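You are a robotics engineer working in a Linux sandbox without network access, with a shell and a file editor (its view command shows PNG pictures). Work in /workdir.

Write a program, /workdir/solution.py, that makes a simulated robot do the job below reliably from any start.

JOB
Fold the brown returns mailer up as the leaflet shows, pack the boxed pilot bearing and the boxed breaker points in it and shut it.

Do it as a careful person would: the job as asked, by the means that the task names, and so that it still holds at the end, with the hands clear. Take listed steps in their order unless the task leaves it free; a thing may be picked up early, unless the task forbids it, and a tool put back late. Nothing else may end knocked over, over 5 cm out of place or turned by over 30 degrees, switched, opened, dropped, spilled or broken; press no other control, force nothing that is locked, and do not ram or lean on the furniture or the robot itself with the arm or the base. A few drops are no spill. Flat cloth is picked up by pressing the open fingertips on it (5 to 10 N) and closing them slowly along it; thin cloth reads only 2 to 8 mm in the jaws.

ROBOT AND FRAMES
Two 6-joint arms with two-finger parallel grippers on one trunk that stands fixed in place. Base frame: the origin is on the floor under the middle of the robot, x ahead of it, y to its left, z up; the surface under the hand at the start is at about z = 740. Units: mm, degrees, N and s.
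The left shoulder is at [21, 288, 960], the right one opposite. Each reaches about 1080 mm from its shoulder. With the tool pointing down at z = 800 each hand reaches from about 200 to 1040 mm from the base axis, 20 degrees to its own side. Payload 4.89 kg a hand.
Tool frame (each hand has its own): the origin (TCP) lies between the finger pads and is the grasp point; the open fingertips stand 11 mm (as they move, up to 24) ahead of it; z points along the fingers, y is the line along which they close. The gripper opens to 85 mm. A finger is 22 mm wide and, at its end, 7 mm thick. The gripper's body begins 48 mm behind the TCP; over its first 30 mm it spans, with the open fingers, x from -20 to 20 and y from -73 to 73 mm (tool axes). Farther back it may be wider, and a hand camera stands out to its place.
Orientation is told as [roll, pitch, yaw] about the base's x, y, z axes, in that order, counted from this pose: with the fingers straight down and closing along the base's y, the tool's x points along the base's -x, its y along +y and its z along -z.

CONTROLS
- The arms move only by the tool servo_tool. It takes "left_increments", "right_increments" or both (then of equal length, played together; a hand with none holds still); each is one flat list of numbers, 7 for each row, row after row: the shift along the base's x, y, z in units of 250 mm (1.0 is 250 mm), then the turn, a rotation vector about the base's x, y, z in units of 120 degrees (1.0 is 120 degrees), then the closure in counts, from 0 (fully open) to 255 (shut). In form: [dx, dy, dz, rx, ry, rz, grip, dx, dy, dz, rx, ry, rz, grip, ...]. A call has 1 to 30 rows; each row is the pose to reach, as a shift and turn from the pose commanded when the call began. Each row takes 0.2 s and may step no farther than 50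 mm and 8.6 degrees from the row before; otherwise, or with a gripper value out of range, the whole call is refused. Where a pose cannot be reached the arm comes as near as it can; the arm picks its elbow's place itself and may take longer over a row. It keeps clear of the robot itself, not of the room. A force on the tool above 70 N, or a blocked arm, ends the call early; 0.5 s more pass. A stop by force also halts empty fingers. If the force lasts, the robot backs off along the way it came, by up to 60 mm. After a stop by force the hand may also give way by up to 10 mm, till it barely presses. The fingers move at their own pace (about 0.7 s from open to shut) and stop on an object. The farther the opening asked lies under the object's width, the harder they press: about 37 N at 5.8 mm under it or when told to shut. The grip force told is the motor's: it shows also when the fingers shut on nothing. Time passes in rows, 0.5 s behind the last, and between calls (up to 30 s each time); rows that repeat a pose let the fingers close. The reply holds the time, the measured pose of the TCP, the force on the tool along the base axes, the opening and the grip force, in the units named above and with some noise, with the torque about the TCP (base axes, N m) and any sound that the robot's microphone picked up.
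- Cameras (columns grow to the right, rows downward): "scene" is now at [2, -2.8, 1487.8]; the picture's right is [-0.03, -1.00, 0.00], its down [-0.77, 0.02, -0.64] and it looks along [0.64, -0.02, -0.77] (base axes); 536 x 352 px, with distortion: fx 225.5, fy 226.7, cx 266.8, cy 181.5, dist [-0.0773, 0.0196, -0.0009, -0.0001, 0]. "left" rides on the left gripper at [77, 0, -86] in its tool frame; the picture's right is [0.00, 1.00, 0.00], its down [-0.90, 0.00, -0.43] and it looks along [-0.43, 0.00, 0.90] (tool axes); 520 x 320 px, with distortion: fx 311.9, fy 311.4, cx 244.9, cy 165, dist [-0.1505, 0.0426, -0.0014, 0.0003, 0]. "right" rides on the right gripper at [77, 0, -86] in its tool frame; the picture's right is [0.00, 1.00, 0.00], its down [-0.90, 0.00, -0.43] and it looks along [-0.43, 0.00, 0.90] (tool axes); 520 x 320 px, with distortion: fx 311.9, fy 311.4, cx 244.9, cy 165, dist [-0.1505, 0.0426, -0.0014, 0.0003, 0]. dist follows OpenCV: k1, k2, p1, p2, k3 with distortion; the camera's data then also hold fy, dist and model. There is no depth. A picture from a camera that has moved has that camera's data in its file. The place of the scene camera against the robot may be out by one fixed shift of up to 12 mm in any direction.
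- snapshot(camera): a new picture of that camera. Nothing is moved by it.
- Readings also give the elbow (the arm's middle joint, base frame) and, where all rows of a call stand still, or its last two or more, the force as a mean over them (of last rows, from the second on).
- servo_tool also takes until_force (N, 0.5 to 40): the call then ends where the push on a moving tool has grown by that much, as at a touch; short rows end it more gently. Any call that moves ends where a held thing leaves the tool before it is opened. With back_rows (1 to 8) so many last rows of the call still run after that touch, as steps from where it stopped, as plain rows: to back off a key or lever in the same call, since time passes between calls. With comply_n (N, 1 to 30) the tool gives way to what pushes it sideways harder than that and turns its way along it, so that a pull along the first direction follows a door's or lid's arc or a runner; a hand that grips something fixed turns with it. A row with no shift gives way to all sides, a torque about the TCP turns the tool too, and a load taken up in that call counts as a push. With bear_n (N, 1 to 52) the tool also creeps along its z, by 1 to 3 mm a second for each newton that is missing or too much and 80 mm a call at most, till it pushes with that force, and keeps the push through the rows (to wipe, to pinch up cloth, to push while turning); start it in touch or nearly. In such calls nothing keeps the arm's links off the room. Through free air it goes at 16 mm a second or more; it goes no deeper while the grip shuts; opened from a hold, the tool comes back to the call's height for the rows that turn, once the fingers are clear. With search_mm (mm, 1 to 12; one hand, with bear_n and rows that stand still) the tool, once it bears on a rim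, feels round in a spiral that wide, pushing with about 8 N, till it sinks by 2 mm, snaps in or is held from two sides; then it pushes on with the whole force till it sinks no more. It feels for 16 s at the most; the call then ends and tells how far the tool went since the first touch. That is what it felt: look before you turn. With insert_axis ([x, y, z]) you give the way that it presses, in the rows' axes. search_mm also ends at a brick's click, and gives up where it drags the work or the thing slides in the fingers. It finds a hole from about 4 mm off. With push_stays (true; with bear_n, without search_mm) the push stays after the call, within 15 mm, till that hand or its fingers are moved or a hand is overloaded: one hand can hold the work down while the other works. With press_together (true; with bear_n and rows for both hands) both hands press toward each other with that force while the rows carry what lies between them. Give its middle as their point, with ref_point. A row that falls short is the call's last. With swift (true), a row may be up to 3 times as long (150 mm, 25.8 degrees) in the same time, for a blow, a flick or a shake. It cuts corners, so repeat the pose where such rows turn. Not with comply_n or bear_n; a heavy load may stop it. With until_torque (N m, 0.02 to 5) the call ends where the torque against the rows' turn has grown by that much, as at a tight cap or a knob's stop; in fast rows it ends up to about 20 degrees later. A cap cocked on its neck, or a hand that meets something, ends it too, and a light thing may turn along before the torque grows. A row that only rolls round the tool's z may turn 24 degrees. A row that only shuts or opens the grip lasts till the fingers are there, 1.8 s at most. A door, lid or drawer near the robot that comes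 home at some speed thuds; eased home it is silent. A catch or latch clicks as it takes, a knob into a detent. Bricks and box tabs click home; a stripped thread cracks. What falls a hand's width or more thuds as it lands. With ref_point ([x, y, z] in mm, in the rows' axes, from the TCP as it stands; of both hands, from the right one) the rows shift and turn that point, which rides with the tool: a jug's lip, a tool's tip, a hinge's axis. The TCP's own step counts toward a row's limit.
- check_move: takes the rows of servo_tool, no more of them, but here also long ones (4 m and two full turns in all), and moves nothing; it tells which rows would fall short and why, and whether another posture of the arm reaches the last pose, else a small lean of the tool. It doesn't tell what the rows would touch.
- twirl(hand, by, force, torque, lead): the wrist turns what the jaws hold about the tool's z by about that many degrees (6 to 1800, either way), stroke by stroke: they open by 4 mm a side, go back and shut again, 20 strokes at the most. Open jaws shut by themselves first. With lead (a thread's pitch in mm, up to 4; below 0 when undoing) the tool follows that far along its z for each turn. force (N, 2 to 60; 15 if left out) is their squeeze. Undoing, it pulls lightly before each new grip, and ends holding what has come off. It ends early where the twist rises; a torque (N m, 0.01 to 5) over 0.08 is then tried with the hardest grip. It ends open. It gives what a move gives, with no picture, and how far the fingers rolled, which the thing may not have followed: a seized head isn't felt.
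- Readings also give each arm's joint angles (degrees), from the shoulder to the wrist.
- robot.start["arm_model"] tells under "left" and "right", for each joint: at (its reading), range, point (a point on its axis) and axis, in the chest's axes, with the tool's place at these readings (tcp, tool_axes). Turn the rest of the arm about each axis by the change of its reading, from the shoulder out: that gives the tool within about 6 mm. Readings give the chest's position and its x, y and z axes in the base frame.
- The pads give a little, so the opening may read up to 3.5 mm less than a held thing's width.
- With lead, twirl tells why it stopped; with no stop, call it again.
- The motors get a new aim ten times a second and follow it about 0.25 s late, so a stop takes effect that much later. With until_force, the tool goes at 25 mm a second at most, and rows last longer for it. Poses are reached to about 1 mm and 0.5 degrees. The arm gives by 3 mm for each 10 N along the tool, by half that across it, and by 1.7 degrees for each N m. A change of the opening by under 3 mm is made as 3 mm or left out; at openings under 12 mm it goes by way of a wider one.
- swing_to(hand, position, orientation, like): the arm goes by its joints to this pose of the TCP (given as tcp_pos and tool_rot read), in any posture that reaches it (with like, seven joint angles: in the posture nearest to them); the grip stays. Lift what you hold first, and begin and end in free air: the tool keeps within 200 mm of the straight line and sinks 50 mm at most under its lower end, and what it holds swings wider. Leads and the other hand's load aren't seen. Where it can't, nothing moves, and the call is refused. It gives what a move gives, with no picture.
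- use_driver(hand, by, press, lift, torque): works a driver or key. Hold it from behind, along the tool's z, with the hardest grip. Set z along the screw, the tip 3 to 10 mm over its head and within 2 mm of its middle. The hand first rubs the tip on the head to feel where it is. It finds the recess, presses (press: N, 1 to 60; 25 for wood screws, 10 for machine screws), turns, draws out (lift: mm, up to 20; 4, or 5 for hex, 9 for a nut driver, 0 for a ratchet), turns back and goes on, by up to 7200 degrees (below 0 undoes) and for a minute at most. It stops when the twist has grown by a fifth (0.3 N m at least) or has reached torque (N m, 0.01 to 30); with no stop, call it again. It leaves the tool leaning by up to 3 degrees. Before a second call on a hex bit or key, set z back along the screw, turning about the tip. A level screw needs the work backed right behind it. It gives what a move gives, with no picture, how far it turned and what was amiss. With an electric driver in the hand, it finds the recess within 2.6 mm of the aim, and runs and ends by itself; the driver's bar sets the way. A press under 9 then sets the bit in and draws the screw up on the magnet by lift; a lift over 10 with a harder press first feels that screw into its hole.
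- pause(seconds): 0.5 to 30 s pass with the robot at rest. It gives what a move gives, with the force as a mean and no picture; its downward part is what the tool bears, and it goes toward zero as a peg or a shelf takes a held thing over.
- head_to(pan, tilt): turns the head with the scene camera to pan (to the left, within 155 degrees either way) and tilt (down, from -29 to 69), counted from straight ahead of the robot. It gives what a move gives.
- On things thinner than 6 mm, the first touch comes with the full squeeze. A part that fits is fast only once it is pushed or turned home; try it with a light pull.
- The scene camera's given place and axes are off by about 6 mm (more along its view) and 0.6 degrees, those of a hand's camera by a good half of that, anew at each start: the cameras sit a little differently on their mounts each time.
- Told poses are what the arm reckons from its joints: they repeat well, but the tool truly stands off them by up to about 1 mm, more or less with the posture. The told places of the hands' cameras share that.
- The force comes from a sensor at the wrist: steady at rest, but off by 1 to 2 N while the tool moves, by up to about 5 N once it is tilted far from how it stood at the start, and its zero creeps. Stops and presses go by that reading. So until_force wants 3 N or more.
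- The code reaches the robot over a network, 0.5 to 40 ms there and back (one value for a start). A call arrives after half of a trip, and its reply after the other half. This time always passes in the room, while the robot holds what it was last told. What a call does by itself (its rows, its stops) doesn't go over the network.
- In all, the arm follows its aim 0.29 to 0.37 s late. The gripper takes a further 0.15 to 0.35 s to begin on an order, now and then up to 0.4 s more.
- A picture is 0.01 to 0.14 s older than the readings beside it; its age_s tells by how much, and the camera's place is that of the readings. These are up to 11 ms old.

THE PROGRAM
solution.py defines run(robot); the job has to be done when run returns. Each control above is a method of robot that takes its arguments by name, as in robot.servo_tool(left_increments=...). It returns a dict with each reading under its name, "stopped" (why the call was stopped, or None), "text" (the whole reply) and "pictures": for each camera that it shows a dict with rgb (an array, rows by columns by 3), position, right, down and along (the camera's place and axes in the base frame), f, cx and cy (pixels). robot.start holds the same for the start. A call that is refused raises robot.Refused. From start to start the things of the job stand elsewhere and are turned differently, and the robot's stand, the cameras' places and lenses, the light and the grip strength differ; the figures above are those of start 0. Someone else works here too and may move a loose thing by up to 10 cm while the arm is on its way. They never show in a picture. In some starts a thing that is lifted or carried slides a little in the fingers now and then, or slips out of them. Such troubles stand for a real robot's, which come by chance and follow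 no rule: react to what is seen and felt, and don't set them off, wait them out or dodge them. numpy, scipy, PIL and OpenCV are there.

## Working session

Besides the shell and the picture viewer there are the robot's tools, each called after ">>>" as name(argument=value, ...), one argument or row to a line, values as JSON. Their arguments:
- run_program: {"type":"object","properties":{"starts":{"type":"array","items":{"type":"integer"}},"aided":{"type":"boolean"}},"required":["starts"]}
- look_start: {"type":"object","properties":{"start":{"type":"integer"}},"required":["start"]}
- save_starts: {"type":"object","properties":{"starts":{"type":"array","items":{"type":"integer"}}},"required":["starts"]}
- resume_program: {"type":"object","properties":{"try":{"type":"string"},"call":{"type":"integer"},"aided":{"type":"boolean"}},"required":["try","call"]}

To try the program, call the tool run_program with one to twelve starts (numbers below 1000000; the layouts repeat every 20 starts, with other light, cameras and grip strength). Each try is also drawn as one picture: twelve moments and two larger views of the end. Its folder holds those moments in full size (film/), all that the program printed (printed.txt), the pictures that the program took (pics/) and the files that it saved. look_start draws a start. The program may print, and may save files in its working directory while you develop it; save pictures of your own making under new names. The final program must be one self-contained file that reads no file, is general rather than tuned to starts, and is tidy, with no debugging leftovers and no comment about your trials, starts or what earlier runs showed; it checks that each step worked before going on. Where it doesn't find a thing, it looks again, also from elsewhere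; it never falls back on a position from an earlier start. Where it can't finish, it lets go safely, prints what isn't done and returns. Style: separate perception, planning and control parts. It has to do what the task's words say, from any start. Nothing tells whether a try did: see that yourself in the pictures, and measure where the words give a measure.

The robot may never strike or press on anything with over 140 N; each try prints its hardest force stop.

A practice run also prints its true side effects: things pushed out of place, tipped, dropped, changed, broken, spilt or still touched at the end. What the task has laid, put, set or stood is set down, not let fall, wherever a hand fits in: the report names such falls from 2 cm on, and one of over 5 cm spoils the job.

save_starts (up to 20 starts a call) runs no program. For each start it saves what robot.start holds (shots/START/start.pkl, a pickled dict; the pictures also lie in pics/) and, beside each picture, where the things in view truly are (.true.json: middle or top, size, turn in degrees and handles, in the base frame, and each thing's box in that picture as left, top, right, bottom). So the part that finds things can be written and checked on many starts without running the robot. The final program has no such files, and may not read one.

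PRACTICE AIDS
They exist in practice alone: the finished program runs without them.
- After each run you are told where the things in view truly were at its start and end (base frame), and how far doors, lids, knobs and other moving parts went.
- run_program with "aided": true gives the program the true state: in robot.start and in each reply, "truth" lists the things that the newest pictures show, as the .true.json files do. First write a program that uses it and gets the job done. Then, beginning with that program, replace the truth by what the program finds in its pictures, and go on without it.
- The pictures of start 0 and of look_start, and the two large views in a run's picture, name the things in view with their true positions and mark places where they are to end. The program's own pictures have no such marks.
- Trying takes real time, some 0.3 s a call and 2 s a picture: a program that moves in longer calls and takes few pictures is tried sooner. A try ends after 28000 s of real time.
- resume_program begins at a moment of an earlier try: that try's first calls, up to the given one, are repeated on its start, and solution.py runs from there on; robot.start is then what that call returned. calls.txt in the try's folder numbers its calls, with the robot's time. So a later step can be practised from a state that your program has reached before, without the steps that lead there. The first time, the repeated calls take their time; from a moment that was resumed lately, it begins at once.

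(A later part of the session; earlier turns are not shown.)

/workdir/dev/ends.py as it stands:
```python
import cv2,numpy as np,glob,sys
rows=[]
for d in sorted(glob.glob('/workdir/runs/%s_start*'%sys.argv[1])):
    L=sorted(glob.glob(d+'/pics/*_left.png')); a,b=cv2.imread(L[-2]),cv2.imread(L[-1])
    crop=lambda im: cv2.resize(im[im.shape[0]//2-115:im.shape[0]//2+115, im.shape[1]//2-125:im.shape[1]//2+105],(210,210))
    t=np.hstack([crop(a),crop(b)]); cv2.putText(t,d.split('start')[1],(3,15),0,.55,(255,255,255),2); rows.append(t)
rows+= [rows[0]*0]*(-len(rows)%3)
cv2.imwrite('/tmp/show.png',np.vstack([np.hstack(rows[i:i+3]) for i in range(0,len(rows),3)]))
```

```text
truly, at the start (base frame, mm): brown returns mailer middle [495.0, 93.0, 741.0], turned -110.0 degrees; boxed pilot bearing middle [621.0, 462.0, 749.0], turned 70.0 degrees; brown returns mailer inside top [499.0, 92.0, 743.0], turned -110.0 degrees; boxed breaker points middle [625.0, -217.0, 749.0], turned -151.0 degrees; brown returns mailer right back ear middle [535.0, -36.0, 741.0], turned to 0.0 degrees (shut 90.0, open 0.0); brown returns mailer right lid wing middle [616.0, -57.0, 741.0], turned to 0.0 degrees (shut 90.0, open 0.0); brown returns mailer right inner wall middle [431.0, -85.0, 741.0], turned to -0.0 degrees (shut 90.0, open 0.0); brown returns mailer right wall top middle [442.0, -53.0, 741.0], turned to -0.0 degrees (shut 90.0, open 0.0); brown returns mailer right outer wall middle [454.0, -20.0, 741.0], turned to -0.0 degrees (shut 90.0, open 0.0); brown returns mailer left inner wall middle [559.0, 271.0, 741.0], turned to -0.0 degrees (shut 90.0, open 0.0); brown returns mailer left wall top middle [547.0, 239.0, 741.0], turned to -0.0 degrees (shut 90.0, open 0.0);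 brown returns mailer back wall middle [573.0, 65.0, 741.0], turned to -0.0 degrees (shut 90.0, open 0.0); brown returns mailer lid middle [650.0, 37.0, 741.0], turned to -0.0 degrees (shut 90.0, open 0.0); brown returns mailer right front ear middle [382.0, 19.0, 741.0], turned to -0.0 degrees (shut 90.0, open 0.0); brown returns mailer tuck flap middle [723.0, 11.0, 741.0], turned to -0.0 degrees (shut 90.0, open 0.0); brown returns mailer left outer wall middle [535.0, 206.0, 741.0], turned to -0.0 degrees (shut 90.0, open 0.0)
truly, at the end (base frame, mm): brown returns mailer left wall top middle [577.0, 90.0, 804.0], turned to 91.9 degrees (shut 90.0, open 0.0); brown returns mailer right wall top middle [570.0, -81.0, 804.0], turned to 92.1 degrees (shut 90.0, open 0.0); brown returns mailer left lid wing middle [578.0, 82.0, 779.0], turned to 89.0 degrees (shut 90.0, open 0.0); brown returns mailer left outer wall middle [577.0, 93.0, 773.0], turned to 89.6 degrees (shut 90.0, open 0.0); brown returns mailer right lid wing middle [572.0, -73.0, 779.0], turned to 89.1 degrees (shut 90.0, open 0.0); brown returns mailer left inner wall middle [576.0, 86.0, 774.0], turned to 87.4 degrees (shut 90.0, open 0.0); brown returns mailer right outer wall middle [570.0, -84.0, 773.0], turned to 89.6 degrees (shut 90.0, open 0.0); brown returns mailer right inner wall middle [571.0, -77.0, 774.0], turned to 87.3 degrees (shut 90.0, open 0.0); brown returns mailer lid middle [574.0, 5.0, 802.0], turned to 91.4 degrees (shut 90.0, open 0.0); brown returns mailer back wall middle [624.0, 3.0, 773.0], turned to 91.2 degrees (shut 90.0, open 0.0); brown returns mailer front wall middle [522.0, 6.0, 773.0], turned to 89.2 degrees (shut 90.0, open 0.0); mailer leaflet middle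 [972.0, 115.0, 873.0], turned -100.0 degrees
truly, parts that move: brown returns mailer right back ear turns from 90 (shut) to 0 (open) degrees: 0 at the start, -52.9 to 159.3 on the way, 89.4 at the end; brown returns mailer right lid wing turns from 90 (shut) to 0 (open) degrees: 0 at the start, 0 to 166.5 on the way, 89.1 at the end; brown returns mailer right inner wall turns from 90 (shut) to 0 (open) degrees: -0 at the start, -0 to 109 on the way, 87.3 at the end; brown returns mailer right wall top turns from 90 (shut) to 0 (open) degrees: -0 at the start, -0 to 99.1 on the way, 92.1 at the end; brown returns mailer right outer wall turns from 90 (shut) to 0 (open) degrees: -0 at the start, -0.1 to 90.4 on the way, 89.6 at the end; brown returns mailer left inner wall turns from 90 (shut) to 0 (open) degrees: -0 at the start, -0.1 to 110.1 on the way, 87.4 at the end; brown returns mailer left wall top turns from 90 (shut) to 0 (open) degrees: -0 at the start, -0 to 98.9 on the way, 91.9 at the end; brown returns mailer back wall turns from 90 (shut) to 0 (open) degrees: -0 at the start, -0 to 154.6 on the way, 91.2 at the end
The mailer is folded, packed and shut.

start 297: the program ran to its end; ended at 474 s after 279 calls; force stops 0; side effects: none; picture: runs/102_start297/film.png
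truly, at the start (base frame, mm): brown returns mailer middle [659.0, -85.0, 741.0], turned -87.0 degrees; boxed pilot bearing middle [654.0, 281.0, 749.0], turned 104.0 degrees; brown returns mailer inside top [663.0, -85.0, 743.0], turned -87.0 degrees; boxed breaker points middle [731.0, -444.0, 749.0], turned 55.0 degrees; brown returns mailer left inner wall middle [650.0, 103.0, 741.0], turned to -0.0 degrees (shut 90.0, open 0.0); brown returns mailer left front ear middle [572.0, 18.0, 741.0], turned to -0.0 degrees (shut 90.0, open 0.0); brown returns mailer left wall top middle [651.0, 69.0, 741.0], turned to -0.0 degrees (shut 90.0, open 0.0); brown returns mailer left outer wall middle [653.0, 35.0, 741.0], turned to -0.0 degrees (shut 90.0, open 0.0); brown returns mailer right inner wall middle [668.0, -274.0, 741.0], turned to -0.0 degrees (shut 90.0, open 0.0); brown returns mailer right wall top middle [666.0, -240.0, 741.0], turned to -0.0 degrees (shut 90.0, open 0.0); brown returns mailer left back ear middle [735.0, 26.0, 741.0], turned to 0.0 degrees (shut 90.0, open 0.0); brown returns mailer front wall middle [576.0, -89.0, 741.0], turned to 0.0 degrees (shut 90.0, open 0.0); brown returns mailer right outer wall middle [665.0, -205.0, 741.0], turned to -0.0 degrees (shut 90.0, open 0.0); brown returns mailer right front ear middle [583.0, -197.0, 741.0], turned to -0.0 degrees (shut 90.0, open 0.0); brown returns mailer right back ear middle [746.0, -189.0, 741.0], turned to 0.0 degrees (shut 90.0, open 0.0); brown returns mailer back wall middle [742.0, -81.0, 741.0], turned to -0.0 degrees (shut 90.0, open 0.0)
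truly, at the end (base frame, mm): brown returns mailer left wall top middle [573.0, 90.0, 804.0], turned to 92.3 degrees (shut 90.0, open 0.0); brown returns mailer right wall top middle [572.0, -80.0, 804.0], turned to 91.9 degrees (shut 90.0, open 0.0); brown returns mailer left lid wing middle [575.0, 81.0, 779.0], turned to 90.5 degrees (shut 90.0, open 0.0); brown returns mailer right lid wing middle [574.0, -72.0, 779.0], turned to 89.9 degrees (shut 90.0, open 0.0); brown returns mailer left outer wall middle [573.0, 93.0, 773.0], turned to 89.6 degrees (shut 90.0, open 0.0); brown returns mailer right outer wall middle [572.0, -84.0, 773.0], turned to 89.6 degrees (shut 90.0, open 0.0); brown returns mailer left inner wall middle [573.0, 86.0, 774.0], turned to 87.0 degrees (shut 90.0, open 0.0); brown returns mailer right inner wall middle [572.0, -77.0, 774.0], turned to 87.4 degrees (shut 90.0, open 0.0); brown returns mailer lid middle [573.0, 5.0, 802.0], turned to 91.5 degrees (shut 90.0, open 0.0); brown returns mailer back wall middle [623.0, 4.0, 773.0], turned to 91.1 degrees (shut 90.0, open 0.0); brown returns mailer front wall middle [521.0, 5.0, 773.0], turned to 89.2 degrees (shut 90.0, open 0.0); mailer leaflet middle [1058.0, -106.0, 873.0], turned -81.0 degrees
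truly, parts that move: brown returns mailer left inner wall turns from 90 (shut) to 0 (open) degrees: -0 at the start, -0 to 109 on the way, 87 at the end; brown returns mailer left front ear turns from 90 (shut) to 0 (open) degrees: -0 at the start, -0 to 169.8 on the way, 89.4 at the end; brown returns mailer left wall top turns from 90 (shut) to 0 (open) degrees: -0 at the start, -0 to 98.2 on the way, 92.3 at the end; brown returns mailer left outer wall turns from 90 (shut) to 0 (open) degrees: -0 at the start, -0 to 90.4 on the way, 89.6 at the end; brown returns mailer right inner wall turns from 90 (shut) to 0 (open) degrees: -0 at the start, -0 to 108.8 on the way, 87.4 at the end; brown returns mailer right wall top turns from 90 (shut) to 0 (open) degrees: -0 at the start, -0 to 98.3 on the way, 91.9 at the end; brown returns mailer left back ear turns from 90 (shut) to 0 (open) degrees: 0 at the start, -48.9 to 162.6 on the way, 89.4 at the end; brown returns mailer front wall turns from 90 (shut) to 0 (open) degrees: 0 at the start, 0 to 89.9 on the way, 89.2 at the end
The mailer is folded, packed and shut.

start 298: the program ran to its end; ended at 479 s after 288 calls; force stops 0; side effects: none; picture: runs/102_start298/film.png
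truly, at the start (base frame, mm): brown returns mailer middle [579.0, -6.0, 741.0], turned -78.0 degrees; boxed pilot bearing middle [692.0, 248.0, 749.0], turned -22.0 degrees; brown returns mailer inside top [583.0, -5.0, 743.0], turned -78.0 degrees; boxed breaker points middle [616.0, -333.0, 749.0], turned 131.0 degrees; brown returns mailer left inner wall middle [539.0, 179.0, 741.0], turned to -0.0 degrees (shut 90.0, open 0.0); brown returns mailer left wall top middle [547.0, 145.0, 741.0], turned to -0.0 degrees (shut 90.0, open 0.0); brown returns mailer left outer wall middle [554.0, 111.0, 741.0], turned to -0.0 degrees (shut 90.0, open 0.0); brown returns mailer right inner wall middle [619.0, -191.0, 741.0], turned to -0.0 degrees (shut 90.0, open 0.0); brown returns mailer left front ear middle [477.0, 82.0, 741.0], turned to -0.0 degrees (shut 90.0, open 0.0); brown returns mailer right wall top middle [612.0, -157.0, 741.0], turned to -0.0 degrees (shut 90.0, open 0.0); brown returns mailer left back ear middle [636.0, 116.0, 741.0], turned to 0.0 degrees (shut 90.0, open 0.0); brown returns mailer right outer wall middle [605.0, -123.0, 741.0], turned to -0.0 degrees (shut 90.0, open 0.0); brown returns mailer right back ear middle [682.0, -94.0, 741.0], turned to 0.0 degrees (shut 90.0, open 0.0); brown returns mailer left lid wing middle [719.0, 126.0, 741.0], turned to 0.0 degrees (shut 90.0, open 0.0); brown returns mailer right front ear middle [522.0, -128.0, 741.0], turned to -0.0 degrees (shut 90.0, open 0.0); brown returns mailer front wall middle [499.0, -23.0, 741.0], turned to 0.0 degrees (shut 90.0, open 0.0)
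truly, at the end (base frame, mm): brown returns mailer left wall top middle [578.0, 89.0, 804.0], turned to 92.4 degrees (shut 90.0, open 0.0); brown returns mailer right wall top middle [569.0, -82.0, 804.0], turned to 92.1 degrees (shut 90.0, open 0.0); brown returns mailer left lid wing middle [579.0, 80.0, 779.0], turned to 90.6 degrees (shut 90.0, open 0.0); brown returns mailer left outer wall middle [578.0, 92.0, 773.0], turned to 89.6 degrees (shut 90.0, open 0.0); brown returns mailer right lid wing middle [571.0, -74.0, 779.0], turned to 89.1 degrees (shut 90.0, open 0.0); brown returns mailer left inner wall middle [578.0, 85.0, 774.0], turned to 87.0 degrees (shut 90.0, open 0.0); brown returns mailer right outer wall middle [569.0, -85.0, 773.0], turned to 89.6 degrees (shut 90.0, open 0.0); brown returns mailer right inner wall middle [569.0, -78.0, 774.0], turned to 87.3 degrees (shut 90.0, open 0.0); brown returns mailer lid middle [574.0, 3.0, 802.0], turned to 91.5 degrees (shut 90.0, open 0.0); brown returns mailer back wall middle [624.0, 1.0, 773.0], turned to 91.1 degrees (shut 90.0, open 0.0); brown returns mailer front wall middle [522.0, 6.0, 773.0], turned to 89.2 degrees (shut 90.0, open 0.0); mailer leaflet middle [1004.0, 51.0, 873.0], turned -92.0 degrees
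truly, parts that move: brown returns mailer left inner wall turns from 90 (shut) to 0 (open) degrees: -0 at the start, -0 to 109.5 on the way, 87 at the end; brown returns mailer left wall top turns from 90 (shut) to 0 (open) degrees: -0 at the start, -0 to 98.3 on the way, 92.4 at the end; brown returns mailer left outer wall turns from 90 (shut) to 0 (open) degrees: -0 at the start, -0 to 90.4 on the way, 89.6 at the end; brown returns mailer right inner wall turns from 90 (shut) to 0 (open) degrees: -0 at the start, -0.1 to 106.7 on the way, 87.3 at the end; brown returns mailer left front ear turns from 90 (shut) to 0 (open) degrees: -0 at the start, -0 to 167.4 on the way, 89.4 at the end; brown returns mailer right wall top turns from 90 (shut) to 0 (open) degrees: -0 at the start, -0 to 98.3 on the way, 92.1 at the end; brown returns mailer left back ear turns from 90 (shut) to 0 (open) degrees: 0 at the start, -50.9 to 165.4 on the way, 89.4 at the end; brown returns mailer right outer wall turns from 90 (shut) to 0 (open) degrees: -0 at the start, -0 to 90.4 on the way, 89.6 at the end
The mailer is folded, packed and shut.

start 299: the program ran to its end; ended at 470 s after 286 calls; force stops 0; side effects: none; picture: runs/102_start299/film.png
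truly, at the start (base frame, mm): brown returns mailer middle [567.0, 134.0, 741.0], turned -85.0 degrees; boxed pilot bearing middle [659.0, 397.0, 749.0], turned -29.0 degrees; brown returns mailer inside top [571.0, 135.0, 743.0], turned -85.0 degrees; boxed breaker points middle [645.0, -291.0, 749.0], turned -96.0 degrees; brown returns mailer right inner wall middle [582.0, -54.0, 741.0], turned to -0.0 degrees (shut 90.0, open 0.0); brown returns mailer right wall top middle [579.0, -20.0, 741.0], turned to -0.0 degrees (shut 90.0, open 0.0); brown returns mailer right outer wall middle [576.0, 15.0, 741.0], turned to -0.0 degrees (shut 90.0, open 0.0); brown returns mailer left lid wing middle [723.0, 247.0, 741.0], turned to 0.0 degrees (shut 90.0, open 0.0); brown returns mailer right front ear middle [494.0, 21.0, 741.0], turned to -0.0 degrees (shut 90.0, open 0.0); brown returns mailer left back ear middle [639.0, 248.0, 741.0], turned to 0.0 degrees (shut 90.0, open 0.0); brown returns mailer left inner wall middle [552.0, 323.0, 741.0], turned to -0.0 degrees (shut 90.0, open 0.0); brown returns mailer right back ear middle [657.0, 34.0, 741.0], turned to 0.0 degrees (shut 90.0, open 0.0); brown returns mailer left wall top middle [554.0, 289.0, 741.0], turned to -0.0 degrees (shut 90.0, open 0.0); brown returns mailer left outer wall middle [557.0, 254.0, 741.0], turned to -0.0 degrees (shut 90.0, open 0.0); brown returns mailer lid middle [731.0, 148.0, 741.0], turned to -0.0 degrees (shut 90.0, open 0.0); brown returns mailer right lid wing middle [739.0, 48.0, 741.0], turned to 0.0 degrees (shut 90.0, open 0.0)
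truly, at the end (base frame, mm): brown returns mailer left wall top middle [567.0, 93.0, 804.0], turned to 92.3 degrees (shut 90.0, open 0.0); brown returns mailer right wall top middle [572.0, -78.0, 804.0], turned to 91.8 degrees (shut 90.0, open 0.0); brown returns mailer left lid wing middle [569.0, 85.0, 779.0], turned to 89.4 degrees (shut 90.0, open 0.0); brown returns mailer right lid wing middle [573.0, -70.0, 779.0], turned to 89.1 degrees (shut 90.0, open 0.0); brown returns mailer left outer wall middle [567.0, 96.0, 773.0], turned to 89.6 degrees (shut 90.0, open 0.0); brown returns mailer right outer wall middle [572.0, -81.0, 773.0], turned to 89.6 degrees (shut 90.0, open 0.0); brown returns mailer left inner wall middle [567.0, 89.0, 774.0], turned to 87.1 degrees (shut 90.0, open 0.0); brown returns mailer right inner wall middle [572.0, -74.0, 774.0], turned to 87.5 degrees (shut 90.0, open 0.0); brown returns mailer lid middle [570.0, 8.0, 802.0], turned to 91.5 degrees (shut 90.0, open 0.0); brown returns mailer back wall middle [620.0, 9.0, 773.0], turned to 91.1 degrees (shut 90.0, open 0.0); brown returns mailer front wall middle [518.0, 6.0, 773.0], turned to 89.2 degrees (shut 90.0, open 0.0); mailer leaflet middle [1013.0, -13.0, 873.0], turned -101.0 degrees
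truly, parts that move: brown returns mailer right inner wall turns from 90 (shut) to 0 (open) degrees: -0 at the start, -0.4 to 109.3 on the way, 87.5 at the end; brown returns mailer right wall top turns from 90 (shut) to 0 (open) degrees: -0 at the start, -0 to 98.4 on the way, 91.8 at the end; brown returns mailer right outer wall turns from 90 (shut) to 0 (open) degrees: -0 at the start, -0 to 90.4 on the way, 89.6 at the end; brown returns mailer left lid wing turns from 90 (shut) to 0 (open) degrees: 0 at the start, 0 to 167.4 on the way, 89.4 at the end; brown returns mailer right front ear turns from 90 (shut) to 0 (open) degrees: -0 at the start, -0 to 169.5 on the way, 89.4 at the end; brown returns mailer left back ear turns from 90 (shut) to 0 (open) degrees: 0 at the start, -48 to 159.9 on the way, 89.4 at the end; brown returns mailer left inner wall turns from 90 (shut) to 0 (open) degrees: -0 at the start, -0.1 to 109.6 on the way, 87.1 at the end; brown returns mailer right back ear turns from 90 (shut) to 0 (open) degrees: 0 at the start, -46.2 to 164.5 on the way, 89.4 at the end
The mailer is folded, packed and shut.
```

```bash
cd /workdir; python3 dev/ends.py 102; cat runs/102_start293/calls.txt | sed -n 1,5p; ls runs/102_start293/pics | wc -l
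```

```text
1 0.1 s snapshot
2 3.7 s servo_tool
3 3.7 s snapshot
4 3.7 s snapshot
5 7.2 s servo_tool
220
```

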